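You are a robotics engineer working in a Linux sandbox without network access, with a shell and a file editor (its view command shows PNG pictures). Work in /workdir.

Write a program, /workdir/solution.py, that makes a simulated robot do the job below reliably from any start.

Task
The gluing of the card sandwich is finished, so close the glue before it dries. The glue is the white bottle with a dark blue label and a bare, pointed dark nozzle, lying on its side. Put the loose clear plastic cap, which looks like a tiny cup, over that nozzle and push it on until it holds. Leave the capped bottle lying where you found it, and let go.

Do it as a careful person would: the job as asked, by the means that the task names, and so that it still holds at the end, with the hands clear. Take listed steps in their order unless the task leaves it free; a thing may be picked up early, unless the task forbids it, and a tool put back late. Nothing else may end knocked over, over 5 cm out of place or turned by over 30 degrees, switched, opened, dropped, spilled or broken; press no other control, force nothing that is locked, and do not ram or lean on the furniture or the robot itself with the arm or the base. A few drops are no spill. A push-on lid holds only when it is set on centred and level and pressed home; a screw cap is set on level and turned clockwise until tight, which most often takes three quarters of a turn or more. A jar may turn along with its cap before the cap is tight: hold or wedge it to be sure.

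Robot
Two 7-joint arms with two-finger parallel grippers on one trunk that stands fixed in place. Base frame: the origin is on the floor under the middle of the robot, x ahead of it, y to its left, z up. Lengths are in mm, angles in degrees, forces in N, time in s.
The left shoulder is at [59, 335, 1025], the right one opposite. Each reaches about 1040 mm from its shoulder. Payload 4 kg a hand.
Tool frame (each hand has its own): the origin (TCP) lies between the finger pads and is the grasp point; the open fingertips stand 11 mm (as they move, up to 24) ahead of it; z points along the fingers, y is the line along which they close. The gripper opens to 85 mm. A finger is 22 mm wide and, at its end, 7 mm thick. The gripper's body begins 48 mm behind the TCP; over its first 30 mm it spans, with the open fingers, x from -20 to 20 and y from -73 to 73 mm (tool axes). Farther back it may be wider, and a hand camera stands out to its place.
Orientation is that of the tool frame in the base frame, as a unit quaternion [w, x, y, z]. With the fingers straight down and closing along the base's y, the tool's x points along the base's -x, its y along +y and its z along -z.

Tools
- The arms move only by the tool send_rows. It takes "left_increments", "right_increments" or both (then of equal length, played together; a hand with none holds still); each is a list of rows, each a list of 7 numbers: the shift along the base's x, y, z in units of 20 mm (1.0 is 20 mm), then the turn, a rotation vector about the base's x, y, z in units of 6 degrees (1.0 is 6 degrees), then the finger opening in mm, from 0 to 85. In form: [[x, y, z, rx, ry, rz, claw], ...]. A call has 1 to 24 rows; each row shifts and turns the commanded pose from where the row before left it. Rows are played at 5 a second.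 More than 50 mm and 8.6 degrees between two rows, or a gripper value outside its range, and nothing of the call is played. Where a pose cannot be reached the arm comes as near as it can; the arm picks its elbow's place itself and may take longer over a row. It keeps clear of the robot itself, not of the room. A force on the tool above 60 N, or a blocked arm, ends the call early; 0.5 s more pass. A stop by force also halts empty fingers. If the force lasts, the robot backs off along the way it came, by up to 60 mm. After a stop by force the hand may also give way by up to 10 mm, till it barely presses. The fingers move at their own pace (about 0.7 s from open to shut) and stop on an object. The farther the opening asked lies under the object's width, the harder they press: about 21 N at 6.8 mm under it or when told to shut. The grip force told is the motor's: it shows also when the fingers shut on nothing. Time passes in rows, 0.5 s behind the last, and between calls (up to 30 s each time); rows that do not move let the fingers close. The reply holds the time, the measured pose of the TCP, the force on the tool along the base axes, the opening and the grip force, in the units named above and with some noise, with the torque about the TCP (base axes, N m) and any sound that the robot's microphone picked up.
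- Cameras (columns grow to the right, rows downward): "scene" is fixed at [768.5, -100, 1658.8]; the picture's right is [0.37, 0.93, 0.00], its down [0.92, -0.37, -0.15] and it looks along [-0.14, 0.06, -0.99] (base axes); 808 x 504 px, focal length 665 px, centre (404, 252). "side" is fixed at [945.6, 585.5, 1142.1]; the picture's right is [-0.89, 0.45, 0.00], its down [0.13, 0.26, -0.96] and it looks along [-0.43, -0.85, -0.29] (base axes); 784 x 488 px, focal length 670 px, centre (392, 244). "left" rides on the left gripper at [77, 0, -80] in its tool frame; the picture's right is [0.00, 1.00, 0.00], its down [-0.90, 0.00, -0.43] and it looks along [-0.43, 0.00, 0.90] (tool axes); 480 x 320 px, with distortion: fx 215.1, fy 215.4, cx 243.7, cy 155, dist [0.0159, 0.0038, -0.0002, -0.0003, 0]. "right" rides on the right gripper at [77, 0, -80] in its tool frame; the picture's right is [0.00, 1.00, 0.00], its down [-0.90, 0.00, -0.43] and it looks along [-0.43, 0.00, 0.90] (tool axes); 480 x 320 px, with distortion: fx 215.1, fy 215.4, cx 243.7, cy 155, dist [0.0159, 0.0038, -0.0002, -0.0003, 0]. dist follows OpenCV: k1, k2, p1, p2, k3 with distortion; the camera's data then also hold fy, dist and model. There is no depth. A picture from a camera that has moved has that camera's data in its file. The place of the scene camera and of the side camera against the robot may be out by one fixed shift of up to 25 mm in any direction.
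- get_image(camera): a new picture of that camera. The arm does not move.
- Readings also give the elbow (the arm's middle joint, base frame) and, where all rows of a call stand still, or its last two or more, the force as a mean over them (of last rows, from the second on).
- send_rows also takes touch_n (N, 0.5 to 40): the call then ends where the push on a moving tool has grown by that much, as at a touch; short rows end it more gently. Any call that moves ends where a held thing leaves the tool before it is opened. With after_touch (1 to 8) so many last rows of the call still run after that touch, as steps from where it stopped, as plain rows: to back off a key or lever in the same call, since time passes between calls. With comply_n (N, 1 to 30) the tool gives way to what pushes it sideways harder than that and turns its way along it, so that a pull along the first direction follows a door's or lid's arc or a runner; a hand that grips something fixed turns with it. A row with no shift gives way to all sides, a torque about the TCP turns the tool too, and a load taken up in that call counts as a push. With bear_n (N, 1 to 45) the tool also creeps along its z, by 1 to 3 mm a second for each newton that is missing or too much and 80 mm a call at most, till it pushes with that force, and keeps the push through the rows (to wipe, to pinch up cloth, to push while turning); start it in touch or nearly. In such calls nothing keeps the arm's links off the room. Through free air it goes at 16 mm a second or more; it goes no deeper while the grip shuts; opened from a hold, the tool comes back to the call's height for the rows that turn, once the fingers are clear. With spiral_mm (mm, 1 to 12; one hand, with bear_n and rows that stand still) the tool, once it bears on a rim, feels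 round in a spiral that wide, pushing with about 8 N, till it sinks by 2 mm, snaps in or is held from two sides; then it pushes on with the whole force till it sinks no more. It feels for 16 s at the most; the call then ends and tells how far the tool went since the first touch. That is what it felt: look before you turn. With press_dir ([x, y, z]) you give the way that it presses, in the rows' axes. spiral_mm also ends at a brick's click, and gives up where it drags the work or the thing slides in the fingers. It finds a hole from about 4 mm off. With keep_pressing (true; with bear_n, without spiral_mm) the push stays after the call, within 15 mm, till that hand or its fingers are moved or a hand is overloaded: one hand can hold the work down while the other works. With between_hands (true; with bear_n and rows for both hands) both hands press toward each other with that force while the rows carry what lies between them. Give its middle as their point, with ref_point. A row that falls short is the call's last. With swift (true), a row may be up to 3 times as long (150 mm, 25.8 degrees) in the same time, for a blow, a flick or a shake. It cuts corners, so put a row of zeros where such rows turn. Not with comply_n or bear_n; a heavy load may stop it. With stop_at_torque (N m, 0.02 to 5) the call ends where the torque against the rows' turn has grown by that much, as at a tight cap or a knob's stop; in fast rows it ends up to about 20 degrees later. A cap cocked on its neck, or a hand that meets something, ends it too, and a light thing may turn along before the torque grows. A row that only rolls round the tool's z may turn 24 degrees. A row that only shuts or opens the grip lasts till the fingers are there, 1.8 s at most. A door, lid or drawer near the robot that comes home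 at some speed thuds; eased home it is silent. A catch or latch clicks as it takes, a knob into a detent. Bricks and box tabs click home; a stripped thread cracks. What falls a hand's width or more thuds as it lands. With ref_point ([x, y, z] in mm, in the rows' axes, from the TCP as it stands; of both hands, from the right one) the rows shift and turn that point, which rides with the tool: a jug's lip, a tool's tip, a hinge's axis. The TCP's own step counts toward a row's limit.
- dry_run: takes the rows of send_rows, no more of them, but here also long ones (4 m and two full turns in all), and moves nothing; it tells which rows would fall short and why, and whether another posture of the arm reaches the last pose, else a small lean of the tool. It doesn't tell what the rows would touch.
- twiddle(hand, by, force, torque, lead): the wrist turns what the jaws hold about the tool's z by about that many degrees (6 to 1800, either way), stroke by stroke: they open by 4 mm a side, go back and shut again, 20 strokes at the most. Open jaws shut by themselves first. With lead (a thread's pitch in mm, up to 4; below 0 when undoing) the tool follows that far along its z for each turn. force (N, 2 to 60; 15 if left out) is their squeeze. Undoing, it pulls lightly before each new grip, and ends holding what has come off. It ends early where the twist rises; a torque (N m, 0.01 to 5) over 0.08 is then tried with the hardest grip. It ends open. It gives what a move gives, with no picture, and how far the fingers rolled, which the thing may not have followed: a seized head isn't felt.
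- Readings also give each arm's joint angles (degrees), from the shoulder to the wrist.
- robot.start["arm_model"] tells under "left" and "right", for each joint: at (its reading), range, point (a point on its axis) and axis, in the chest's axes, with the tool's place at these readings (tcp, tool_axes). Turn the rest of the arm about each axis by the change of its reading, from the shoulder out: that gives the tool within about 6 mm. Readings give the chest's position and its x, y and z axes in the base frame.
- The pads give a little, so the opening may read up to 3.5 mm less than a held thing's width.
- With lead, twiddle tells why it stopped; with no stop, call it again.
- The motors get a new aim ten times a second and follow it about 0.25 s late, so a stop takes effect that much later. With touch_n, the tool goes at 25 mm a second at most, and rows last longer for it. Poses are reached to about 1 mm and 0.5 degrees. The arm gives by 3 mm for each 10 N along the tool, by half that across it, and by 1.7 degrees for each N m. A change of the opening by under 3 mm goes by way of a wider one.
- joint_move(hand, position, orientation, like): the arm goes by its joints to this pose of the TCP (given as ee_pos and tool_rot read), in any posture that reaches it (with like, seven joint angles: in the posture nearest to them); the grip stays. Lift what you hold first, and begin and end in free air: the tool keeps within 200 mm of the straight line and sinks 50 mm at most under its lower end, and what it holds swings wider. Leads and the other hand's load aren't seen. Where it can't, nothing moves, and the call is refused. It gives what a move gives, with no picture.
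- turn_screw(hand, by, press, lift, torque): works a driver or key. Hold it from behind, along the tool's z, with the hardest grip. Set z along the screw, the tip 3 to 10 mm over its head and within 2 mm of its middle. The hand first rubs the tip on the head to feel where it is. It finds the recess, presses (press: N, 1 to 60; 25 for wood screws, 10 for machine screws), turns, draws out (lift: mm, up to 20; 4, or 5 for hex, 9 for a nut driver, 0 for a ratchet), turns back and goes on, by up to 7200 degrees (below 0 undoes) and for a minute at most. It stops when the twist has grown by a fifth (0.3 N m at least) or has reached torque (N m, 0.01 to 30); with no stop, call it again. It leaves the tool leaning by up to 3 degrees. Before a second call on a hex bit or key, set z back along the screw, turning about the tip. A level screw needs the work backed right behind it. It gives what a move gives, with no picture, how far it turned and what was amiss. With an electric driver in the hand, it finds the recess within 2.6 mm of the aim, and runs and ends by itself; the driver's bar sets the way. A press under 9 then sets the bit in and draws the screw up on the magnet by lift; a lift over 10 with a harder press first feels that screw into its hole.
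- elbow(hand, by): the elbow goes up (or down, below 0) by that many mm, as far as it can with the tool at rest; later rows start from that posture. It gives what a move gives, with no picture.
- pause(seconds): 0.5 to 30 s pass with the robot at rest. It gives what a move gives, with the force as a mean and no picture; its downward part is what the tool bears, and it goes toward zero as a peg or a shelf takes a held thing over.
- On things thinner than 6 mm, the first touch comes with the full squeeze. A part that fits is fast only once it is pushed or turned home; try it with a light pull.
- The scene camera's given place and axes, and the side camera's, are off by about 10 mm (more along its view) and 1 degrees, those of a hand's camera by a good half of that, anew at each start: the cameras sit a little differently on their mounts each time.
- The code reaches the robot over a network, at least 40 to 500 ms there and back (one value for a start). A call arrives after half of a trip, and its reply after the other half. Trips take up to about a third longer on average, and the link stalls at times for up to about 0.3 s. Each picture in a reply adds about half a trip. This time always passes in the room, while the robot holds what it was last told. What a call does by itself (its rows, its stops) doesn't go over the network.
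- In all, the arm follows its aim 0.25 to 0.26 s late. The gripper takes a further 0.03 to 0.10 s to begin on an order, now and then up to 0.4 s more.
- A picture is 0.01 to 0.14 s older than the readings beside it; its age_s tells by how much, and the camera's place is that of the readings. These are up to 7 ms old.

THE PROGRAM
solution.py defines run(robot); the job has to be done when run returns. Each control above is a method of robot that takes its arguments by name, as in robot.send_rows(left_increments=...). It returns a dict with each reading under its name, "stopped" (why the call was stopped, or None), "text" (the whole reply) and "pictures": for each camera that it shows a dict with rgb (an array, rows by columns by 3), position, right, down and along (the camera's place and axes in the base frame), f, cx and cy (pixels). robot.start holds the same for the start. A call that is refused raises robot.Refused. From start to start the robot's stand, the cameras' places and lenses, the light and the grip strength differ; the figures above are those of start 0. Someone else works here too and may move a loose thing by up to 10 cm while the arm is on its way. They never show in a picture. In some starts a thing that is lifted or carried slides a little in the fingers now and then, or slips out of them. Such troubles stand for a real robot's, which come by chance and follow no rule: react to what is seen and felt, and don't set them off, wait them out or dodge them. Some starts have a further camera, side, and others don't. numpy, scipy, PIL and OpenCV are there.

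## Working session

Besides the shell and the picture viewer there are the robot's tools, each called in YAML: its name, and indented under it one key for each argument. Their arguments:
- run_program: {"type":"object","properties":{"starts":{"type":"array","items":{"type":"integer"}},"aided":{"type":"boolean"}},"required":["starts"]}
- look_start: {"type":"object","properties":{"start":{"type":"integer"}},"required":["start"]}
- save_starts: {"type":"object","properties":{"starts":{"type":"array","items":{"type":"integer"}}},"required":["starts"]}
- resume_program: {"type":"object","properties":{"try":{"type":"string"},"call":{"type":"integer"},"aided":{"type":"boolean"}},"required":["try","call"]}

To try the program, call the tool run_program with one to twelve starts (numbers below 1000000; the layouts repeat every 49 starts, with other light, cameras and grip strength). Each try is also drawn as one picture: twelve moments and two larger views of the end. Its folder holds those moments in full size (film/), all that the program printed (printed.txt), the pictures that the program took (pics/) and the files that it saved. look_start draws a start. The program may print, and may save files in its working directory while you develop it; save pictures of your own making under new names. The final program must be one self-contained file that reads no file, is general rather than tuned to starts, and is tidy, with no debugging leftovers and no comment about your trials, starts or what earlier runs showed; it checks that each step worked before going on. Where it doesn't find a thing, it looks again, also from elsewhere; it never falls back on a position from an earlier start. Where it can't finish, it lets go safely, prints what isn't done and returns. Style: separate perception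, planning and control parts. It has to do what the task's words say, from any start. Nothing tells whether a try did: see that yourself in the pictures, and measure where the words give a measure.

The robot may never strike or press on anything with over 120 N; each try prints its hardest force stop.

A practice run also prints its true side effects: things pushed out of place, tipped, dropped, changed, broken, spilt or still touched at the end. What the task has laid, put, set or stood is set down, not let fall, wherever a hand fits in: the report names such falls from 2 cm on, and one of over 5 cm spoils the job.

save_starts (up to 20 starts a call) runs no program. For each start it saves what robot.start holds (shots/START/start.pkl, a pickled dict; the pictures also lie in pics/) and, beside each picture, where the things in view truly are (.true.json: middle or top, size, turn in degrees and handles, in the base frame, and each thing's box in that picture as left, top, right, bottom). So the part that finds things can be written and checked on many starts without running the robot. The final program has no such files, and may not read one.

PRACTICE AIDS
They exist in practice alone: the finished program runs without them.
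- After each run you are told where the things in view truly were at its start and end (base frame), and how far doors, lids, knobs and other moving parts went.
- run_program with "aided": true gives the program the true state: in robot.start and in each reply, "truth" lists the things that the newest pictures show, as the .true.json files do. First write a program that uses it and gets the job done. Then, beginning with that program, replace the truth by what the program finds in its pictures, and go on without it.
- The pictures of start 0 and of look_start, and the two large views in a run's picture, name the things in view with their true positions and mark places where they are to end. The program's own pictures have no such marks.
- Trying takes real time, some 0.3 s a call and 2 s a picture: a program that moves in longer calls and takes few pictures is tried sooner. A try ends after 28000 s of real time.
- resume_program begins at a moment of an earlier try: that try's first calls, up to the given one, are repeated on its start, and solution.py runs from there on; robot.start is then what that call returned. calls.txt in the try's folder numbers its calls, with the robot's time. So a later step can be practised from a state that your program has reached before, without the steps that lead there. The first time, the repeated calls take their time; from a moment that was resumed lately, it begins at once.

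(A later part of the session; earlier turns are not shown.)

```bash
cd /workdir && ls . src dev && wc -l src/*.py && cat dev/mk.sh && cat src/a_head.py src/b_perc.py
```

```text
.:
dev
pics
runs
shots
solution.py
src
start0
v

dev:
ba.py
brief.py
cam.py
capset.py
crop.py
ed.py
exp1.py
exp2.py
exp3.py
exp4.py
explib.py
lg.py
list.py
load.py
matset.py
mk.sh
mont.py
mounts.pkl
mover.py
pics.py
sum.py
t_cap.py
t_cap2.py
t_cap3.py
t_cap4.py
t_cap5.py
t_dims.py
t_find.py
t_hb.py
t_held.py
t_ly.py
t_mat.py
t_mat2.py
t_mat3.py
t_mat4.py
t_mount.py
t_plan.py
t_rest.py
t_rim.py
t_slide.py
t_stay.py
t_sub.py
t_x.py
wrap.py
x_drop.py
x_home.py
x_lay.py
x_rub.py
x_tilt.py

src:
a_head.py
b_perc.py
c_plan.py
d_ctrl.py
e_task.py
   99 src/a_head.py
  435 src/b_perc.py
  288 src/c_plan.py
  129 src/d_ctrl.py
  494 src/e_task.py
 1445 total
cd /workdir
if [ "$1" = final ]; then cat src/*.py > solution.py; else cat src/*.py dev/wrap.py $@ > solution.py; fi
python -m py_compile solution.py && rm -rf __pycache__ && wc -l solution.py
"""Put the clear cap on the glue bottle and leave the bottle lying where it was.

One hand takes the cap so that its camera looks through it. The other lifts the
bottle a little, with a grip too light to squeeze glue out. The two meet just
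above the table, where the cap is centred by sight, slid on and pressed home.

Lengths are in mm, angles in degrees, forces in N.
"""
import contextlib
import copy
import itertools
from collections import namedtuple

import cv2
import numpy as np
from scipy.spatial.transform import Rotation

# =============================================================================
# Geometry
# =============================================================================

UP = np.array([0.0, 0.0, 1.0])
TOOL_Y, TOOL_Z = np.eye(3)[1:]

Pose = namedtuple("Pose", "pos rot")        # a tool frame; rot's columns are its axes
Body = namedtuple("Body", "centre axis")    # the axis points to the nozzle or the mouth


class Trouble(Exception):
    """A step did not work."""


def norm(v):
    return np.linalg.norm(v, axis=-1)


def unit(v):
    v = np.asarray(v, float)
    return v / np.maximum(norm(v), 1e-9)[..., None]


def across(v, axis):
    """The part of v that is perpendicular to a unit axis."""
    return v - np.sum(v * axis, axis=-1, keepdims=True) * axis


def level(v):
    return across(v, UP)


def bearing(degrees):
    a = np.radians(degrees)
    return np.stack([np.cos(a), np.sin(a), np.zeros_like(a)], axis=-1)


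def angle(a, b):
    return np.degrees(np.arccos(np.clip(np.sum(unit(a) * unit(b), axis=-1), -1, 1)))


def turn(rotation_vector):
    return Rotation.from_rotvec(rotation_vector, degrees=True).as_matrix()


def turn_between(start, end):
    return Rotation.from_matrix(end @ start.T).as_rotvec(degrees=True)


def swing(a, b):
    """The rotation vector of the shortest turn from direction a to direction b."""
    return unit(np.cross(a, b)) * angle(a, b)


def frame(first, second):
    second = unit(across(second, first))
    return np.column_stack([first, second, np.cross(first, second)])


def shifted(pose, by):
    return Pose(pose.pos + by, pose.rot)


def to_tool(pose, body):
    return Body((body.centre - pose.pos) @ pose.rot, body.axis @ pose.rot)


def to_base(pose, body):
    return Body(pose.pos + pose.rot @ body.centre, pose.rot @ body.axis)


def agree(first, second, distance, degrees):
    return (norm(first.centre - second.centre) < distance
            and angle(first.axis, second.axis) < degrees)


def fingertip_reach(opening):
    """How far the fingertips stand ahead of the TCP; they swing on 57 mm links."""
    return np.sqrt(57.0 ** 2 - (opening / 2 - 5.2) ** 2) - 32.8


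# =============================================================================
# Perception: outlines of known shapes are matched to the edges in a picture
# =============================================================================

# An edge of a round thing runs from (place along the axis, radius) `start` to `end`:
#   side: both flanks    band: the near arc of a circle on the wall
#   ring: a full circle  end, inner: the arcs of an end face on and within the silhouette
# `shade` is 1 where the inside (of a band: the side ahead) is darker, -1 where it is
# lighter, and 0 where it may be either.
Edge = namedtuple("Edge", "kind start end points shade")
Shape = namedtuple("Shape", "name radius half_length edges contrast")
Outline = namedtuple("Outline", "pixel normal weight shade")
Sighting = namedtuple("Sighting", "body score")

BOTTLE = Shape("bottle", 19.5, 69.5, (
    Edge("side", (-65.0, 18.8), (27.0, 18.8), 9, 0),
    Edge("side", (32.0, 17.9), (49.0, 17.5), 5, 1),
    Edge("side", (56.0, 3.5), (68.0, 1.7), 4, 1),
    Edge("end", (50.4, 16.9), None, 16, 1),
    Edge("end", (-68.5, 18.6), None, 8, 0),
    Edge("band", (30.2, 18.5), None, 8, 1),
    Edge("band", (22.7, 19.3), None, 6, -1),
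    Edge("band", (-59.2, 19.3), None, 6, 1)), 0.02)
CAP = Shape("cap", 20.5, 19.5, (
    Edge("side", (-15.5, 18.9), (18.0, 20.6), 9, 1),
    Edge("side", (-11.0, 16.0), (15.0, 17.4), 5, -1),
    Edge("end", (19.5, 20.1), None, 12, 1),
    Edge("inner", (19.5, 19.6), None, 10, -1),
    Edge("end", (-18.0, 18.5), None, 12, 1),
    Edge("inner", (-18.0, 17.8), None, 10, 0),
    Edge("ring", (-17.5, 5.4), None, 10, 0)), 0.005)
# What the hand camera sees when it looks through the cap that it holds.
CAP_TOP = CAP._replace(edges=(Edge("ring", (-18.5, 18.3), None, 24, 1),
                              Edge("ring", (-18.0, 5.6), None, 24, 0)))
CAP_INSIDE = CAP._replace(edges=CAP_TOP.edges + (Edge("ring", (19.5, 19.4), None, 40, -1),))
COLLAR = BOTTLE._replace(edges=(Edge("ring", (50.0, 17.5), None, 32, 1),))
CAP_LYING = unit(bearing(np.arange(0.0, 360, 15)) + 0.05 * UP)     # its axis, as it tapers
REST_HEIGHT = 19.5      # of the centre of either thing over the table
SHOULDER = 53.0         # from the bottle's centre to the front of its collar
SEAT_DEPTH = 19.5       # how far the mouth of a cap pressed home has passed that front

LENS_PLACE = np.array([77.0, 0.0, -80.0])
LENS_AXES = np.array([[0, -0.9028, -0.43], [1, 0, 0], [0, -0.43, 0.9028]])
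# The silhouette of a wide open finger pad, as its hand's camera sees it (tool frame).
PAD_EDGES = np.array([[[11.0, 49.0, 1.0], [11.0, 49.0, 7.0]],
                      [[10.0, 48.0, 9.5], [10.0, 43.0, 9.5]],
                      [[7.0, 42.3, 11.0], [-6.0, 42.3, 11.0]],
                      [[-10.2, 42.3, 5.0], [-10.2, 42.3, -22.0]]])


def unshaded(shape):
    """The shape as it shows against a background that may be lighter or darker."""
    return shape._replace(edges=tuple(edge._replace(shade=0) for edge in shape.edges))


class View:
    """A picture with its camera; `mount` corrects the camera's place and axes."""

    def __init__(self, picture, mount=np.zeros(6), opening=None):
        self.focal = np.array([picture["f"], picture.get("fy", picture["f"])])
        self.middle = np.array([picture["cx"], picture["cy"]], float)
        self.told = Pose(np.array(picture["position"], float),
                         frame(unit(picture["right"]), unit(picture["down"])))
        self.eye = self.told.pos + self.told.rot @ mount[:3]
        self.axes = self.told.rot @ turn(mount[3:])
        grey = np.asarray(picture["rgb"], np.float32) @ np.float32([0.35, 0.5, 0.15])
        if picture.get("dist") is not None:
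            matrix = np.vstack([np.c_[np.diag(self.focal), self.middle], [0, 0, 1]])
            maps = cv2.initUndistortRectifyMap(matrix, np.array(picture["dist"], float), None,
                                               matrix, grey.shape[::-1], cv2.CV_32FC1)
            grey = cv2.remap(grey, *maps, cv2.INTER_CUBIC, borderMode=cv2.BORDER_REPLICATE)
        self.light = np.log(np.maximum(grey, 0) + 0.3 * np.percentile(grey, 80))
        self.set_detail(self.blurred(0.7) - self.blurred(4.0))
        self.clear = np.pad(np.ones(np.subtract(grey.shape, 10), np.float32), 5)
        if opening is not None:
            self._hide_fingers(opening)

    def set_detail(self, detail):
        self.detail = np.float32(detail)
        self.gradient = np.dstack([cv2.Scharr(self.detail, -1, 1, 0),
                                   cv2.Scharr(self.detail, -1, 0, 1)]) / 32

    @property
    def tool(self):
        """The pose of the hand that carries this camera."""
        rot = self.told.rot @ LENS_AXES.T
        return Pose(self.told.pos - rot @ LENS_PLACE, rot)

    def blurred(self, sigma):
        return cv2.GaussianBlur(self.light, (0, 0), sigma)

    def project(self, points):
        local = (points - self.eye) @ self.axes
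        return local[..., :2] / np.maximum(local[..., 2:], 1e-3) * self.focal + self.middle

    def on_plane(self, pixels, height):
        """Where the pixels' rays meet a level plane; far off for those that do not."""
        rays = (pixels - self.middle) / self.focal @ self.axes.T[:2] + self.axes[:, 2]
        return self.eye + rays * (height - self.eye[2]) / np.minimum(rays[..., 2:], -0.05)

    def _hide_fingers(self, opening):
        gap, tip, tool = opening / 2, fingertip_reach(opening), self.tool
        parts = [((-11, 11), (gap - 0.5, gap + 8), (tip - 38, tip + 1)),
                 ((-8, 8), (gap + 5, gap + 14), (tip - 38, tip - 6)),
                 ((-19, 19), (gap + 2, gap + 32), (tip - 70, tip - 37)),
                 ((-20, 20), (0, 22), (-60, -47))]
        for side, part in itertools.product((-1, 1), parts):
            corners = np.array(list(itertools.product(*part))) * [1, side, 1]
            pixels = self.project(tool.pos + corners @ tool.rot.T)
            cv2.fillConvexPoly(self.clear, cv2.convexHull(np.int32(np.round(pixels))), 0)


def sample(image, pixels):
    """The image's values at an array of pixels; zero outside it."""
    flat = np.float32(np.clip(pixels, -9, 9999)).reshape(len(pixels), -1, 2)
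    return cv2.remap(image, flat, None, cv2.INTER_LINEAR).reshape(
        pixels.shape[:-1] + image.shape[2:])


def table_from(other, view, table):
    """The detail of the table top in another view, laid over this one; masked where hidden."""
    pixels = np.dstack(np.meshgrid(*map(np.arange, view.clear.shape[::-1])))
    source = np.float32(other.project(view.on_plane(pixels, table)))
    for _ in range(2):
        gain = 500 * view.clear * sample(other.clear, source)
        flow = cv2.calcOpticalFlowFarneback(gain * view.detail, gain * sample(other.detail, source),
                                            None, 0.5, 1, 51, 3, 5, 1.1, 0)
        source = sample(source, pixels + flow)
    return np.ma.array(cv2.remap(other.detail, source, None, cv2.INTER_CUBIC),
                       mask=sample(other.clear, source) < 1)


def unpatterned(view, others, table):
    """A view without the flat patterns that other views show too, and that hide clear plastic."""
    pattern = np.ma.median(np.ma.stack([table_from(other, view, table) for other in others]), 0)
    plain = copy.copy(view)
    plain.set_detail(view.detail - pattern.filled(0))
    plain.clear = view.clear * ~np.ma.getmaskarray(pattern)
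    return plain


def draw(view, points, tangents, inward, weight, shade):
    """Project edge points given in the camera's axes; the normals point inward."""
    flat = points[..., :2] / np.maximum(points[..., 2:], 1e-3)
    along = unit(tangents[..., :2] - flat * tangents[..., 2:])
    normal = along[..., ::-1] * [-1, 1]
    side = np.sum(normal * (inward[..., :2] - flat * inward[..., 2:]), axis=-1, keepdims=True)
    return Outline(flat * view.focal + view.middle, np.where(side < 0, -normal, normal),
                   weight, shade)


def edge_samples(edge, count, eye_along, eye_off):
    """Points of an edge as (place along the axis, radius, angle from the eye, shown)."""
    (place, radius), steps = edge.start, (np.arange(count) + 0.5) / count
    if edge.kind == "side":
        slope = (edge.end[1] - radius) / (edge.end[0] - place)
        flank = (radius + slope * (eye_along - place)) / eye_off
        run = np.tile(steps, 2) * (edge.end[0] - place)
        angles = np.arccos(np.clip(flank, -1, 1)) * np.repeat([1, -1], count)
        return place + run, radius + slope * run, angles, np.abs(flank) < 0.5
    flank = np.arccos(np.minimum(radius / eye_off, 1))
    near_arc = 0.85 * flank * (2 * steps - 1)
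    if edge.kind == "band":
        return place, radius, near_arc, eye_off > radius + 0.3 * np.abs(eye_along - place)
    far_arc = np.pi + (np.pi - 1.15 * flank) * (2 * steps - 1)
    facing, opened = eye_along / place > 1, np.abs(eye_along - place) * radius > 2.5 * eye_off
    if edge.kind == "end":
        return place, radius, np.where(facing, far_arc, near_arc), True
    if edge.kind == "inner":
        return place, radius, np.where(facing, near_arc, far_arc), opened
    return place, radius, 2 * np.pi * steps, opened


def outline(view, shape, bodies, density=1):
    """The outlines of a shape for a Body whose fields are arrays of poses."""
    centre = (np.atleast_2d(bodies.centre) - view.eye) @ view.axes
    axis = np.atleast_2d(bodies.axis) @ view.axes
    to_eye = across(-centre, axis)
    eye_along = -np.sum(centre * axis, axis=-1, keepdims=True)
    eye_off = np.maximum(norm(to_eye), 1e-6)[:, None]
    centre, axis, first = centre[:, None], axis[:, None], unit(to_eye)[:, None]
    second = np.cross(axis, first)
    parts = []
    for edge in shape.edges:
        samples = edge_samples(edge, edge.points * density, eye_along, eye_off)
        place, radius, angles, shown, _ = (
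            a[..., None] for a in np.broadcast_arrays(*samples, eye_off))
        radial = np.cos(angles) * first + np.sin(angles) * second
        around = np.cos(angles) * second - np.sin(angles) * first
        parts.append(draw(view, centre + place * axis + radius * radial,
                          axis if edge.kind == "side" else around,
                          axis if edge.kind == "band" else -radial,
                          shown[..., 0], np.full(shown.shape[:2], edge.shade)))
    lines = Outline(*(np.concatenate(field, axis=1) for field in zip(*parts)))
    return lines._replace(weight=lines.weight * sample(view.clear, lines.pixel))


def agreement(view, lines, contrast):
    """For each outline, how well the picture's edges follow it: about 0 (not) to 1."""
    gradient = sample(view.gradient, lines.pixel)
    darkening = -np.sum(gradient * lines.normal, axis=-1)
    energy = np.sum(gradient ** 2, axis=-1)
    votes = (2 * darkening ** 2 - energy) / (energy + contrast ** 2)
    votes = np.where(darkening * lines.shade < 0, np.minimum(votes, 0), votes)
    shown = np.maximum(lines.weight.sum(axis=1), 0.6 * lines.weight.shape[1])
    return np.sum(np.maximum(votes, -0.5) * lines.weight, axis=1) / shown


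def edge_offsets(view, lines, contrast, reach):
    """How far along its normal each point of one outline is from an edge, and how surely."""
    pixel, normal, weight, shade = (field[0] for field in lines)
    steps = np.arange(-reach, reach + 0.01, 0.5)
    grid = (pixel[:, None, None] + steps[:, None, None] * normal[:, None, None]
            + np.array([[-1], [0], [1]]) * (normal[:, ::-1] * [-1, 1])[:, None, None])
    gradient = sample(view.gradient, grid).mean(axis=2)
    darkening = -np.sum(gradient * normal[:, None], axis=-1)
    strength = np.where(shade[:, None] == 0, np.abs(darkening),
                        np.maximum(darkening * shade[:, None], 0))
    rows = np.arange(len(pixel))
    best = 1 + np.argmax((strength * np.exp(-0.5 * (steps / reach) ** 2))[:, 1:-1], axis=1)
    near = np.abs(np.arange(len(steps)) - best[:, None]) <= 3
    crest = near * np.maximum(strength - 0.6 * strength[rows, best][:, None], 0) + 1e-12
    sure = strength[rows, best] ** 2 / (np.sum(gradient[rows, best] ** 2, -1) + contrast ** 2)
    return crest @ steps / crest.sum(axis=1), weight * sure ** 2


def fit_outline(views, lines_for, start, spread, contrast):
    """Robust least squares of outline parameters that are expected within `spread` of 0."""
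    values, spread = np.array(start, float), np.asarray(spread, float)
    nudges = np.vstack([np.zeros(len(values)), 0.01 * np.eye(len(values))])
    for reach, tolerance in ((4, 2.0), (3, 1.2), (2.5, 0.8), (2, 0.6), (2, 0.5), (2, 0.5)):
        matrix, pull = np.diag(spread ** -2.0), -values / spread ** 2
        for view in views:
            lines = lines_for(view, values + nudges)
            offsets, weight = edge_offsets(view, lines, contrast, reach)
            slopes = np.sum((lines.pixel[1:] - lines.pixel[0]) * lines.normal[0], -1) / 0.01
            weight = weight / (1 + (offsets / tolerance) ** 2)
            matrix += slopes * weight @ slopes.T
            pull += slopes @ (weight * offsets)
        values += np.linalg.solve(matrix, pull)
    return values


def grid_of(*ranges):
    return np.stack(np.meshgrid(*ranges, indexing="ij"), axis=-1).reshape(-1, len(ranges))


def span(limit, step):
    return step * np.arange(-(limit // step), limit // step + 1)


def finger_outline(view, mounts):
    """The outlines of the open finger pads for an array of camera mounts."""
    starts, ends = np.concatenate([PAD_EDGES, PAD_EDGES * [1, -1, 1]]).transpose(1, 0, 2)
    tangents = np.repeat(ends - starts, 6, axis=0)
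    points = np.linspace(starts, ends, 6, axis=1).reshape(-1, 3)
    inward = np.sign(points[:, 1:2]) * [0, 45, 0] + [0, 0, -8] - points
    axes = LENS_AXES @ turn(mounts[:, 3:])
    eyes = LENS_PLACE + mounts[:, None, :3] @ LENS_AXES.T
    ones = np.ones((len(mounts), len(points)))
    return draw(view, (points - eyes) @ axes, tangents @ axes, inward @ axes, ones, ones)


def find_mount(views):
    """How a hand camera sits on its mount, from pictures of its wide open fingers."""
    shifts = grid_of(span(16, 1), span(16, 1), span(16, 2), [0], [0], [0])
    scores = sum(agreement(view, finger_outline(view, shifts), 0.1) for view in views)
    return fit_outline(views, finger_outline, shifts[np.argmax(scores)],
                       [6, 6, 6, 0.3, 0.3, 0.3], 0.05)


def find_table(first, second):
    """The height at which two views of the table top agree best, and how well they do."""
    between = (first.eye + second.eye) / 2
    plane = grid_of(np.arange(0, 600, 4), span(400, 4), [0]).reshape(150, -1, 3) + level(between)
    details = [view.blurred(1.5) - view.blurred(6.0) for view in (first, second)]

    def match(height):
        pixels = [view.project(plane + height * UP) for view in (first, second)]
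        both = sample(first.clear, pixels[0]) * sample(second.clear, pixels[1])
        a, b = (sample(detail, at) * both for detail, at in zip(details, pixels))
        return np.sum(a * b) / (np.sqrt(np.sum(a * a) * np.sum(b * b)) + 1.0)

    rough = max(between[2] - np.arange(150, 650, 6), key=match)
    height = max(rough + span(6, 1), key=match)
    return height, match(height)


def scores_of(views, shape, bodies, density=1):
    """The mean agreement of many poses, taken in portions to spare memory."""
    portions = [Body(bodies.centre[i:i + 2000], bodies.axis[i:i + 2000])
                for i in range(0, len(bodies.centre), 2000)]
    return np.concatenate([
        np.mean([agreement(view, outline(view, shape, portion, density), shape.contrast)
                 for view in views], axis=0) for portion in portions])


def fit_body(views, shape, guess, axes, spread, starts, pivot=0.0):
    """Fit a pose near a guess, and score it.

    The six parameters shift the point `pivot` of the axis (mm) and bend the axis
    (degrees) along the columns of `axes`. The fit begins at the best row of `starts`.
    """
    def bodies(values):
        axis = unit(guess.axis + np.radians(values[..., 3:]) @ axes.T)
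        return Body(guess.centre + values[..., :3] @ axes.T + pivot * (guess.axis - axis), axis)

    def lines_for(view, values):
        return outline(view, shape, bodies(values), density=3)

    start = starts[np.argmax(scores_of(views, shape, bodies(starts)))]
    values = fit_outline(views, lines_for, start, spread, shape.contrast)
    return Sighting(bodies(values), scores_of(views, shape, bodies(values[None]), density=3)[0])


def resting_guesses(view, shape, table):
    """Poses on the table that the picture gives some reason to try."""
    if shape is BOTTLE:         # a dark patch may be the top of the collar
        darkness = view.blurred(12.0) - view.blurred(2.0)
        likely = (darkness > 0.08) & (view.blurred(2.0) < np.percentile(view.light, 70) - 0.35)
        axes, ahead, above = bearing(np.arange(0.0, 360, 6)), 40.0, 14.0
    else:                       # faint detail may be the middle of the cap
        likely = cv2.GaussianBlur(norm(view.gradient), (0, 0), 4.0) > 0.4 * shape.contrast
        likely &= cv2.GaussianBlur(np.abs(view.detail), (0, 0), 2.0) < 0.1
        axes, ahead, above = np.vstack([-UP, UP, CAP_LYING]), 0.0, 0.0
    pixels = np.argwhere(likely & (view.clear > 0))[:, ::-1]
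    places = view.on_plane(pixels, table + REST_HEIGHT + above) - above * UP
    places[:, :2] = 4 * np.round(places[:, :2] / 4)
    places = np.unique(np.round(places, 1), axis=0)
    return Body((places[:, None] - ahead * axes).reshape(-1, 3), np.tile(axes, (len(places), 1)))


def clutter(views, shape, centres):
    """What to take off the scores at places with edges all round, which may match by chance."""
    busy, shown = 0, 1e-6
    for view in views:
        sight = unit(centres - view.eye)[:, None]
        ring = unit(across(bearing(np.arange(0.0, 360, 9)) @ view.axes.T, sight))
        pixels = view.project(centres[:, None] + (shape.half_length + 13) * ring)
        energy, clear = np.sum(sample(view.gradient, pixels) ** 2, -1), sample(view.clear, pixels)
        busy += np.sum(clear * energy / (energy + (2 * shape.contrast) ** 2), axis=1)
        shown += np.sum(clear, axis=1)
    return 0.4 * busy / shown


def fit_resting(views, shape, guess):
    """Fit the pose of a thing that lies or stands on the table."""
    lying = abs(guess.axis[2]) < 0.5
    axes = frame(unit(level(guess.axis)), np.cross(UP, guess.axis)) if lying else np.eye(3)
    starts = grid_of(span(3, 1), span(3, 1), span(3, 3), [0], span(6 * lying, 2), [0])
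    spread = [9, 9, 1, 0.01, 9 if lying else 0.01, 0.01]
    body, score = fit_body(views, shape, guess, axes, spread, starts)
    return Sighting(body, score - clutter(views, shape, body.centre[None])[0])


def find_resting(views, shape, table, around, radius):
    """Sightings of a thing on the table near a place, in all of some views; the best first."""
    guesses = resting_guesses(views[0], shape, table)
    near = norm(level(guesses.centre - around)) < radius
    if not near.any():
        return []
    centres, axes = guesses.centre[near], guesses.axis[near]
    places, which = np.unique(centres, axis=0, return_inverse=True)
    scores = scores_of(views, shape, Body(centres, axes))
    if shape is not BOTTLE:
        scores -= clutter(views, shape, places)[which.ravel()]
    found = []
    for _ in range(14):
        best = np.argmax(scores)
        found.append(fit_resting(views, shape, Body(centres[best], axes[best])))
        scores[(norm(centres - centres[best]) < 10) & (axes @ axes[best] > 0.6)] = -1
    return sorted(found, key=lambda sighting: -sighting.score)


def has_rival(sightings):
    """Whether a sighting nearly as good as the first has the thing another way round."""
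    return any(angle(other.body.axis, sightings[0].body.axis) > 40
               and other.score > sightings[0].score - 0.08 for other in sightings)


def best_places(sightings):
    ranked = sorted(sightings, key=lambda sighting: -sighting.score)
    return [sighting.body.centre for sighting in ranked[:6]]


def find_changes(view, earlier, table, around, radius):
    """Sightings of small things that lie where an earlier view from the same pose had none."""
    def size(detail):
        return np.sqrt(cv2.GaussianBlur(cv2.GaussianBlur(detail, (0, 0), 1.0) ** 2, (0, 0), 3.0))

    new = unpatterned(view, [earlier], table)
    change = (np.minimum(size(new.detail * new.clear), size(view.detail))
              / (0.1 * size(view.detail - new.detail) + 0.01))
    ring = cv2.circle(np.zeros((53, 53), np.float32), (26, 26), 24, 1, 4)
    lone = (change - 2.5 * cv2.filter2D(change, -1, ring / ring.sum())) * cv2.erode(
        new.clear, np.ones((21, 21)))
    peaks = np.argwhere((lone == cv2.dilate(lone, np.ones((31, 31)))) & (lone > 1.2))
    places = view.on_plane(peaks[:, ::-1], table + REST_HEIGHT)
    return [Sighting(Body(place, UP), score) for place, score in zip(places, lone[tuple(peaks.T)])
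            if norm(level(place - around)) < radius]


def find_held_cap(view, guess):
    """The cap between this camera's fingers, where it may have slid or swivelled."""
    axes = frame(guess.axis, view.tool.rot[:, 1])
    shifts = grid_of(span(28, 4), span(4, 0.8), span(20, 0.8), [0], [0], [0])
    top, _ = fit_body([view], CAP_TOP, guess, axes, [20, 5, 20, 0.01, 0.01, 0.01], shifts)
    bends = grid_of([0], [0], [0], [0], span(7, 1), span(25, 1))
    return fit_body([view], CAP_INSIDE, top, axes, [5, 2, 2, 0.01, 3, 15], bends, -CAP.half_length)


def track_held_cap(view, cap):
    """A measured cap, seen against clutter; if its top has moved, it has slid along its axis."""
    axes, shape = frame(cap.axis, view.tool.rot[:, 1]), unshaded(CAP_TOP)
    same = fit_body([view], shape, cap, axes, [0.5, 0.3, 0.3, 0.01, 0.01, 0.01], np.zeros((1, 6)))
    shifts = grid_of(span(12, 3), span(1, 1), span(6, 0.6), [0], [0], [0])
    top, score = fit_body([view], shape, cap, axes, [9, 2, 9, 0.01, 0.01, 0.01], shifts)
    along, _, sunk = (top.centre - cap.centre) @ axes
    if score < same.score + 0.06 or (abs(along) < 3.8 and abs(sunk) < 1):
        return Sighting(cap, same.score)
    return Sighting(Body(cap.centre + along * cap.axis, unit(axes @ [CAP.half_length, 0, -sunk])),
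                    score)


def find_held_bottle(view, guess):
    """The bottle between this camera's fingers, where it may have slid or swivelled."""
    starts = grid_of(span(30, 1.5), span(1, 1), span(8, 4), [0], [0], span(20, 4))
    return fit_body([view], BOTTLE, guess, frame(guess.axis, view.tool.rot[:, 1]),
                    [20, 0.3, 0.5, 0.01, 0.3, 2], starts, (view.tool.pos - guess.centre) @ guess.axis)


def find_collar(view, guess):
    """The bottle seen from the front; its axis is taken as known."""
    starts = grid_of(span(16, 4), span(14, 1), span(14, 1), [0], [0], [0])
    return fit_body([view], COLLAR, guess, frame(guess.axis, UP), [3, 9, 9, 0.01, 0.01, 0.01], starts)
```

```bash
cd /workdir && cat src/c_plan.py src/d_ctrl.py
```

```text
# =============================================================================
# Planning: where a hand should be, and its way there
# =============================================================================

# A hold is a Body in the tool frame. Plans come as lists, the least costly first.
Grasp = namedtuple("Grasp", "cost pose hold opening")
Meeting = namedtuple("Meeting", "cost bottle_pose cap_pose")

HELD_WIDTH = 40.0
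BALANCE = 17.0          # the bottle balances so far behind its centre
STAND_OFF = 45.0        # between the cap's mouth and the collar where the hands meet ...
ENTRY_GAP = 7.0         # ... and where the cap is centred on the collar
OVER_TABLE = 9.0        # the room left under a hand and its load ...
OVER_THINGS = 42.0      # ... and where something lies there
ROLLS = np.arange(0.0, 360, 5)
NO_BALLS = np.zeros((0, 4))


def cheapest(plans, count):
    return sorted((plan for plan in plans if np.isfinite(plan[0])), key=lambda p: p[0])[:count]


def hand_balls(opening):
    """Balls (x, y, z, radius) that fill a hand and its camera, in the tool frame."""
    gap, tip = opening / 2, fingertip_reach(opening)
    paired = np.array([[11, gap + 7, tip, 0], [-11, gap + 7, tip, 0], [0, gap + 4, tip - 11, 9],
                       [0, gap + 15, tip - 45, 18], [0, gap + 22, -70, 22], [51, 25, -154, 30]])
    single = [[0, 0, -90, 40], [0, 0, -125, 42], [0, 0, -170, 46], [0, 0, -230, 48],
              [0, 0, -310, 60], [81, 0, -100, 19], [-42, 0, -102, 29]]
    return np.vstack([paired, paired * [1, -1, 1, 1], single])


def body_balls(shape, body):
    places = np.linspace(-1, 1, 6)[:, None] * (shape.half_length - 16)
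    return np.c_[body.centre + places * body.axis, np.full(6, shape.radius + 1)]


def placed(poses, balls):
    """The centres of tool-frame balls at a pose, or at each of an array of poses."""
    return poses.pos[..., None, :] + balls[:, :3] @ np.swapaxes(poses.rot, -1, -2)


def lowest(poses, balls):
    return np.min(placed(poses, balls)[..., 2] - balls[:, 3], axis=-1)


def room(poses, balls, others):
    """The least gap between tool-frame balls and others that stand in the base frame."""
    gaps = norm(placed(poses, balls)[..., None, :] - others[:, :3]) - others[:, 3]
    return np.min(gaps - balls[:, 3:], axis=(-1, -2), initial=99.0)


def shortfall(value, wanted, least):
    """A cost that grows from 0 at the wanted value to 1 at the least, and is endless below."""
    return np.where(value < least, np.inf, (np.maximum(wanted - value, 0) / (wanted - least)) ** 2)


class Arm:
    """A rough model of an arm, good enough to rank poses by how well they suit it."""

    def __init__(self, start, side):
        model = start["arm_model"][side]
        shoulder, elbow, wrist = np.array(model["point"])[[1, 3, 5]]
        self.shoulder = start["chest position"] + shoulder @ np.array(start["chest axes"])
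        self.upper, self.fore = norm(elbow - shoulder), norm(wrist - elbow)
        self.hand = norm(model["tcp"] - wrist)
        self.aside = np.array([0.0, np.sign(self.shoulder[1]), 0.0])

    def outward(self, place):
        return unit(level(place - self.shoulder))

    def strain(self, poses):
        fingers = poses.rot[..., 2]
        to_wrist = poses.pos - self.hand * fingers - self.shoulder
        stretch, ahead = norm(to_wrist), unit(to_wrist)
        straight = np.clip((stretch ** 2 + self.fore ** 2 - self.upper ** 2)
                           / (2 * stretch * self.fore), 0.5, 1)[..., None]
        forearm = straight * ahead - np.sqrt(1 - straight ** 2) * unit(across(UP, ahead))
        back = unit(across(UP, forearm))
        neutral = 2 * across(back, unit(forearm + fingers)) - back
        return (4 * shortfall(self.upper + self.fore - stretch, 65, 1)
                + (angle(forearm, fingers) / 75) ** 4
                + (angle(neutral, poses.rot[..., 0]) / 135) ** 4)

    def placings(self, hold, body, table, opening=HELD_WIDTH, obstacles=NO_BALLS):
        """The costs and poses, one for each roll about its axis, that hold a thing at a place."""
        sideways = np.cross(UP, body.axis) if abs(body.axis[2]) < 0.9 else self.aside
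        rots = (turn(ROLLS[:, None] * body.axis) @ frame(body.axis, sideways)
                @ frame(hold.axis, TOOL_Y).T)
        poses = Pose(body.centre - rots @ hold.centre, rots)
        balls = np.vstack([hand_balls(width) for width in {opening, HELD_WIDTH}])
        return (self.strain(poses) + 3 * shortfall(lowest(poses, balls) - table, 7, 0.5)
                + 3 * shortfall(room(poses, balls, obstacles), 12, 0)), poses

    def placing(self, *where, **how):
        costs, poses = self.placings(*where, **how)
        best = np.argmin(costs)
        return costs[best], Pose(poses.pos[best], poses.rot[best])


def bottle_holds():
    """(cost, hold) pairs: at the balance point, and best with the camera over the base."""
    for lean, depth, flip in itertools.product(np.arange(-45, 40, 7.5), (14, 17), (0, 1)):
        axis = turn((90 + lean) * (2 * flip - 1) * TOOL_Y) @ TOOL_Z
        crowding = (max(lean + 15 * flip - 10, 0) / 10) ** 2    # the wrist leans over the nozzle
        yield (((lean - 7) / 35) ** 2 + crowding + (depth - 14) / 2 + 2 * flip,
               Body(depth * TOOL_Z + BALANCE * axis, axis))


def cap_holds():
    """(cost, hold) pairs in which the camera looks through the cap from behind."""
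    for lean, depth in itertools.product(range(30, 56, 5), (8, 12)):
        axis = turn(-lean * TOOL_Y) @ TOOL_Z
        yield ((lean - 40) / 10) ** 2 + (depth - 8) / 8, Body(depth * TOOL_Z + 2 * axis, axis)


def turnover_holds():
    """(cost, hold) pairs for a cap that lies awkwardly, and is only to be set down better."""
    for lean in range(0, 360, 15):
        yield 0.0, Body(13 * TOOL_Z, turn(lean * TOOL_Y) @ TOOL_Z)


def plan_grasps(arm, holds, body, goals, obstacles):
    """Ways to take a thing so that it can be set down at one of the (cost, body) goals."""
    table, grasps = body.centre[2] - REST_HEIGHT, []
    for hold_cost, hold in holds:
        takes = [(arm.placing(hold, body, table, opening, obstacles), opening)
                 for opening in (64, 56, 48)]
        takes = [(cost + ((64 - wide) / 14) ** 2, pose, wide) for (cost, pose), wide in takes]
        for cost, pose, opening in cheapest(takes, 1):
            end_cost = min(extra + arm.placing(hold, goal, table)[0] / 2 for extra, goal in goals)
            grasps.append(Grasp(hold_cost + cost + end_cost, pose, hold, opening))
    return cheapest(grasps, 10)


def plan_rakes(arm, body):
    """(start, end) poses between which the shut fingers roll a lying thing nearer."""
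    outward = arm.outward(body.centre)
    away = unit(across(outward, unit(level(body.axis))))
    for lean, skew in itertools.product((50, 58, 66), (0, 1)):
        pose = looking_pose(body.centre, unit(away + skew * outward), lean)
        start = shifted(pose, pose.rot @ [36, 0, 7])
        yield start, shifted(start, -45 * away - 30 * pose.rot[:, 2])


def bottle_rests(arm, home):
    """(cost, body) pairs of the bottle laid back; the last few only serve for a new grip."""
    ways = [*itertools.product((0, 15, 30), (0, -12, 12)), *itertools.product([70], span(120, 60))]
    return [((nearer / 8) ** 2 + abs(twist) / 3,
             Body(home.centre - nearer * arm.outward(home.centre), turn(twist * UP) @ home.axis))
            for nearer, twist in ways]


def cap_rests(arm, home):
    """(cost, body) pairs of the cap at rest: best mouth down, else with the mouth outward."""
    handy = arm.outward(home.centre) - 1.5 * UP
    return [(angle(axis, handy) / 5, Body(home.centre, axis)) for axis in [-UP, *CAP_LYING]]


def balanced(hold):
    """Whether the pads are still near the bottle's balance point."""
    return abs((hold.centre - 14 * TOOL_Z) @ hold.axis - BALANCE) < 18


def fit_for_joining(hold):
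    """Whether the camera still looks through the cap, and the mouth is clear of the pads."""
    mouth = hold.centre + CAP.half_length * hold.axis
    pad_corner = np.array([-11.0, 0.0, fingertip_reach(HELD_WIDTH)])
    return (norm(across(LENS_PLACE - mouth, hold.axis)) < 42
            and -4 < (mouth - pad_corner) @ hold.axis < 22)


def cap_before(bottle, gap):
    """The cap in line with the bottle, with its mouth that far from the collar."""
    return Body(bottle.centre + (SHOULDER + gap + CAP.half_length) * bottle.axis, -bottle.axis)


def gap_between(bottle, cap):
    return (cap.centre - cap_before(bottle, 0).centre) @ bottle.axis


def plan_entry(bottle, aim):
    """The cap's way onto the collar and past its seat, aimed so far above and beside it."""
    aimed = bottle._replace(centre=bottle.centre + frame(-bottle.axis, UP)[:, 1:] @ aim)
    return [cap_before(aimed, gap) for gap in (ENTRY_GAP - 2, -SEAT_DEPTH - 4)]


def plan_meetings(bottle_arm, bottle_hold, cap_arm, cap_hold, ends, table):
    """Ways for both hands to meet, low over the stretch of table between two free places."""
    hand, meetings, crowding = hand_balls(HELD_WIDTH), [], None
    offsets = np.add.outer(np.arange(len(ROLLS)), np.arange(len(ROLLS))) % len(ROLLS)
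    facing = unit(cap_arm.shoulder - bottle_arm.shoulder)
    for heading, share, nearer in itertools.product(span(60, 10), (0.25, 0.45), (0, 40, 80)):
        place = level(ends[0] + share * (ends[1] - ends[0])) + [-nearer, 0, table + 42]
        bottle = Body(place, unit(turn(heading * UP) @ facing + 0.14 * UP))
        holding, held = bottle_arm.placings(bottle_hold, bottle, table + OVER_TABLE)
        pressing, pressed = cap_arm.placings(cap_hold, cap_before(bottle, -SEAT_DEPTH),
                                             table + OVER_TABLE, opening=56)
        waiting, waited = cap_arm.placings(cap_hold, cap_before(bottle, STAND_OFF), table)
        if crowding is None:        # it depends only on the roll of one hand against the other
            other = np.c_[placed(held, hand)[0], hand[:, 3]]
            crowding = 3 * shortfall(room(pressed, hand_balls(56), other), 25, 5)[offsets]
        holding += (angle(held.rot[..., 2], -UP) / 18) ** 2     # a bottle let fall rolls off a slope
        costs = holding[:, None] + np.maximum(pressing, waiting) + crowding
        i, j = np.unravel_index(np.argmin(costs), costs.shape)
        meetings.append(Meeting(costs[i, j] + (nearer / 35) ** 2 + (heading / 40) ** 2,
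                                Pose(held.pos[i], held.rot[i]), Pose(waited.pos[j], waited.rot[j])))
    return cheapest(meetings, 12)


def plan_inspections(arm, hold, waiting, table):
    """Poses behind the cap's waiting place from which bare table shows through it."""
    centre = level(waiting.centre - 80 * waiting.axis) + (table + 52) * UP
    axes = [unit(turn(swerve * UP) @ level(waiting.axis) - dip * UP)
            for swerve, dip in ((0, 0.6), (30, 0.5), (-25, 0.5), (60, 0.6))]
    placings = [arm.placing(hold, Body(centre, axis), table + OVER_TABLE) for axis in axes]
    return [pose for cost, pose in placings if np.isfinite(cost)]


def looking_pose(place, heading, lean):
    """The fingers leaning from the vertical toward a heading, with the camera on top."""
    fingers = unit(np.tan(np.radians(lean)) * heading - UP)
    return Pose(place, frame(fingers, heading)[:, [1, 2, 0]])


def plan_lookouts(arm):
    """Poses high over the table from which a hand camera overlooks the work."""
    return [looking_pose([ahead, 0, arm.shoulder[2] - under] + out * arm.aside, bearing(0.0), lean)
            for ahead, out, under, lean in ((640, 160, 40, 55), (760, 140, 70, 42),
                                            (740, 330, 70, 42), (860, 180, 50, 50))]


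def resting_pose(arm):
    return looking_pose([500, 0, arm.shoulder[2] - 30] + 250 * arm.aside, bearing(0.0), 8)


def plan_close_look(arm, place, stance):
    """Poses from which to see a place; a stance is (back, aside, over, lean)."""
    outward = arm.outward(place)
    spot = place + frame(-outward, np.cross(outward, UP)) @ stance[:3]
    return [looking_pose(spot, outward, stance[3] + more) for more in (0, 6, 12)]


def hover(pose, rise=48.0):
    """A pose drawn back along its fingers till it is that much higher."""
    back = -pose.rot[:, 2] if pose.rot[2, 2] < -0.4 else UP
    return shifted(pose, back * rise / back[2])


def carried(pose, body, goal):
    """The pose that takes a held thing from one place to another with the least turn."""
    rot = turn(swing(body.axis, goal.axis))
    return Pose(goal.centre + rot @ (pose.pos - body.centre), rot @ pose.rot)


def wrist_turns(start, end, keep_level):
    """Ways from one attitude to another, as (outer turn, inner turn), the shorter first.

    At a share s of the way the attitude is turn(s * outer) @ start @ turn(s * inner).
    """
    def either_way(degrees):
        return [degrees] + [degrees - 360 * np.sign(degrees)] * int(abs(degrees) > 20)

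    if keep_level:
        tilt = swing(UP @ end, UP @ start)
        return [(yaw * UP, tilt) for yaw in either_way(turn_between(start @ turn(tilt), end) @ UP)]
    tilt = swing(start[:, 2], end[:, 2])
    rolls = either_way(turn_between(turn(tilt) @ start, end) @ end[:, 2])
    return [(tilt, roll * TOOL_Z) for roll in rolls]


def plan_routes(arm, start, end, balls, table, things, keep_level):
    """Routes of poses that clear the table and the things on it, straight or bowed inward."""
    styles = [(True, bow) for bow in (0, 40, 80) if keep_level] + [(False, 0), (False, 60)]
    for levelled, bow in styles:
        for outer, inner in wrist_turns(start.rot, end.rot, levelled):
            count = np.ceil(max((norm(outer) + norm(inner)) / 21, norm(end.pos - start.pos) / 60))
            route = []
            for share in np.linspace(0, 1, int(np.clip(count, 1, 19)) + 1):
                inward = -bow * np.sin(np.pi * share) * arm.outward(end.pos)
                pose = Pose(start.pos + share * (end.pos - start.pos) + inward,
                            turn(share * outer) @ start.rot @ turn(share * inner))
                crowded = any(norm(level(pose.pos - thing)) < 200 for thing in things)
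                floor = table + (OVER_THINGS if crowded else OVER_TABLE)
                route.append(shifted(pose, max(floor - lowest(pose, balls), 0) * UP))
            yield route + [end]


# =============================================================================
# Control: one hand's moves, grip and camera
# =============================================================================

WIDE_OPEN, FIRM_GRIP = 85.0, 32.0                           # openings asked of the fingers
TRAVEL, CARRY, APPROACH, CREEP = 35.0, 15.0, 4.0, 1.6       # mm a row
TURN_A_ROW = 7.2
GENTLE = (4.8, 6.6)     # a grip that carries the open bottle and squeezes no glue out


class Link:
    """The robot and its newest readings."""

    def __init__(self, robot):
        self.robot, self.readings = robot, robot.start
        self.heard_snap = False

    def call(self, tool, **arguments):
        try:
            reply = getattr(self.robot, tool)(**arguments)
        except self.robot.Refused as refusal:
            raise Trouble(f"{tool} was refused: {refusal}") from refusal
        if "left_ee_pos" in reply:
            self.readings = reply
        self.heard_snap |= "snap" in str(reply.get("heard"))
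        return reply

    def picture(self, camera):
        return self.call("get_image", camera=camera)["pictures"][camera]


class Hand:
    def __init__(self, link, side):
        self.link, self.side = link, side
        self.arm = Arm(link.robot.start, side)
        self.opening = WIDE_OPEN
        self.mount, self.finger_views = np.zeros(6), []

    def reading(self, name):
        return np.array(self.link.readings[f"{self.side}_{name}"], float)

    @property
    def pose(self):
        quaternion = np.roll(self.reading("tool_rot"), -1)
        return Pose(self.reading("ee_pos"), Rotation.from_quat(quaternion).as_matrix())

    @property
    def loaded(self):
        """Whether the fingers press on something as wide as the bottle or the cap."""
        return self.reading("grip_force") > 1.5 and 34 < self.reading("grip_width") < 45

    def look(self):
        """A view from the hand's camera; the first few also show how it is mounted."""
        picture = self.link.picture(self.side)
        if self.opening == WIDE_OPEN and len(self.finger_views) < 4:
            self.finger_views.append(View(picture))
            self.mount = find_mount(self.finger_views)
        return View(picture, self.mount, min(self.reading("grip_width"), WIDE_OPEN))

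    def _rows(self, route, stride=np.inf, turn_a_row=np.inf):
        rows = []
        for start, end in zip([self.pose] + route, route):
            shift, twist = end.pos - start.pos, turn_between(start.rot, end.rot)
            if norm(shift) + norm(twist) > 0.01:
                count = int(max(norm(shift) / stride, norm(twist) / turn_a_row)) + 1
                rows += [np.r_[shift / 20 / count, twist / 6 / count, self.opening]] * count
        return rows + [np.r_[np.zeros(6), self.opening]]

    def _send(self, tool, rows, **options):
        return self.link.call(tool, **{f"{self.side}_increments": np.array(rows).tolist()},
                              **options)

    def can_follow(self, route):
        return "fall short" not in self._send("dry_run", self._rows(route))["text"]

    def follow(self, route, stride, **options):
        """Play a route of poses. Returns why it ended early, or None."""
        rows = self._rows(route, stride, TURN_A_ROW)
        for first in range(0, len(rows), 24):
            reply = self._send("send_rows", rows[first:first + 24], **options)
            if reply["stopped"]:
                return reply["stopped"]
            if "out of reach" in reply["text"]:
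                raise Trouble(f"the {self.side} hand fell short")
        return None

    def move(self, route, stride, **options):
        """Play a route along which nothing should be met."""
        stop = self.follow(route, stride, **options)
        if stop:
            raise Trouble(f"the {self.side} hand was stopped: {stop}")

    def shift(self, by, stride=APPROACH):
        self.move([shifted(self.pose, by)], stride)

    def feel(self, way, force, stride=CREEP):
        """Go along a way till the push has grown by that force; tells whether it did."""
        stride = max(stride, norm(way) / 22.5)      # in one call, as the force counts from there
        return self.follow([shifted(self.pose, way)], stride, touch_n=force) is not None

    @property
    def wound(self):
        """Whether both rolling joints of the wrist are far toward their ends."""
        return np.abs(self.reading("joint angles")[[4, 6]]).sum() > 240

    def unwind(self, pose):
        """Go by the joints to a pose in free air, with the wrist bent the other way."""
        like = self.reading("joint angles") * [1, 1, 1, 1, 0, 0, 0]
        self.link.call("joint_move", hand=self.side, position=pose.pos.tolist(), like=like.tolist(),
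                       orientation=np.roll(Rotation.from_matrix(pose.rot).as_quat(), 1).tolist())

    def set_opening(self, opening):
        if opening != self.opening:
            self.opening = float(opening)
            self._send("send_rows", self._rows([]) * 3)

    def grip_gently(self, width):
        """Close on a thing of that width till the grip force is a gentle one."""
        opening = width - 1.7
        for _ in range(7):
            self.set_opening(opening)
            force = self.reading("grip_force")
            self.link.call("pause", seconds=0.5)
            force = (force + self.reading("grip_force")) / 2
            if GENTLE[0] <= force <= GENTLE[1]:
                return
            opening += np.clip((force - np.mean(GENTLE)) / 6, -0.5, 0.8)
```

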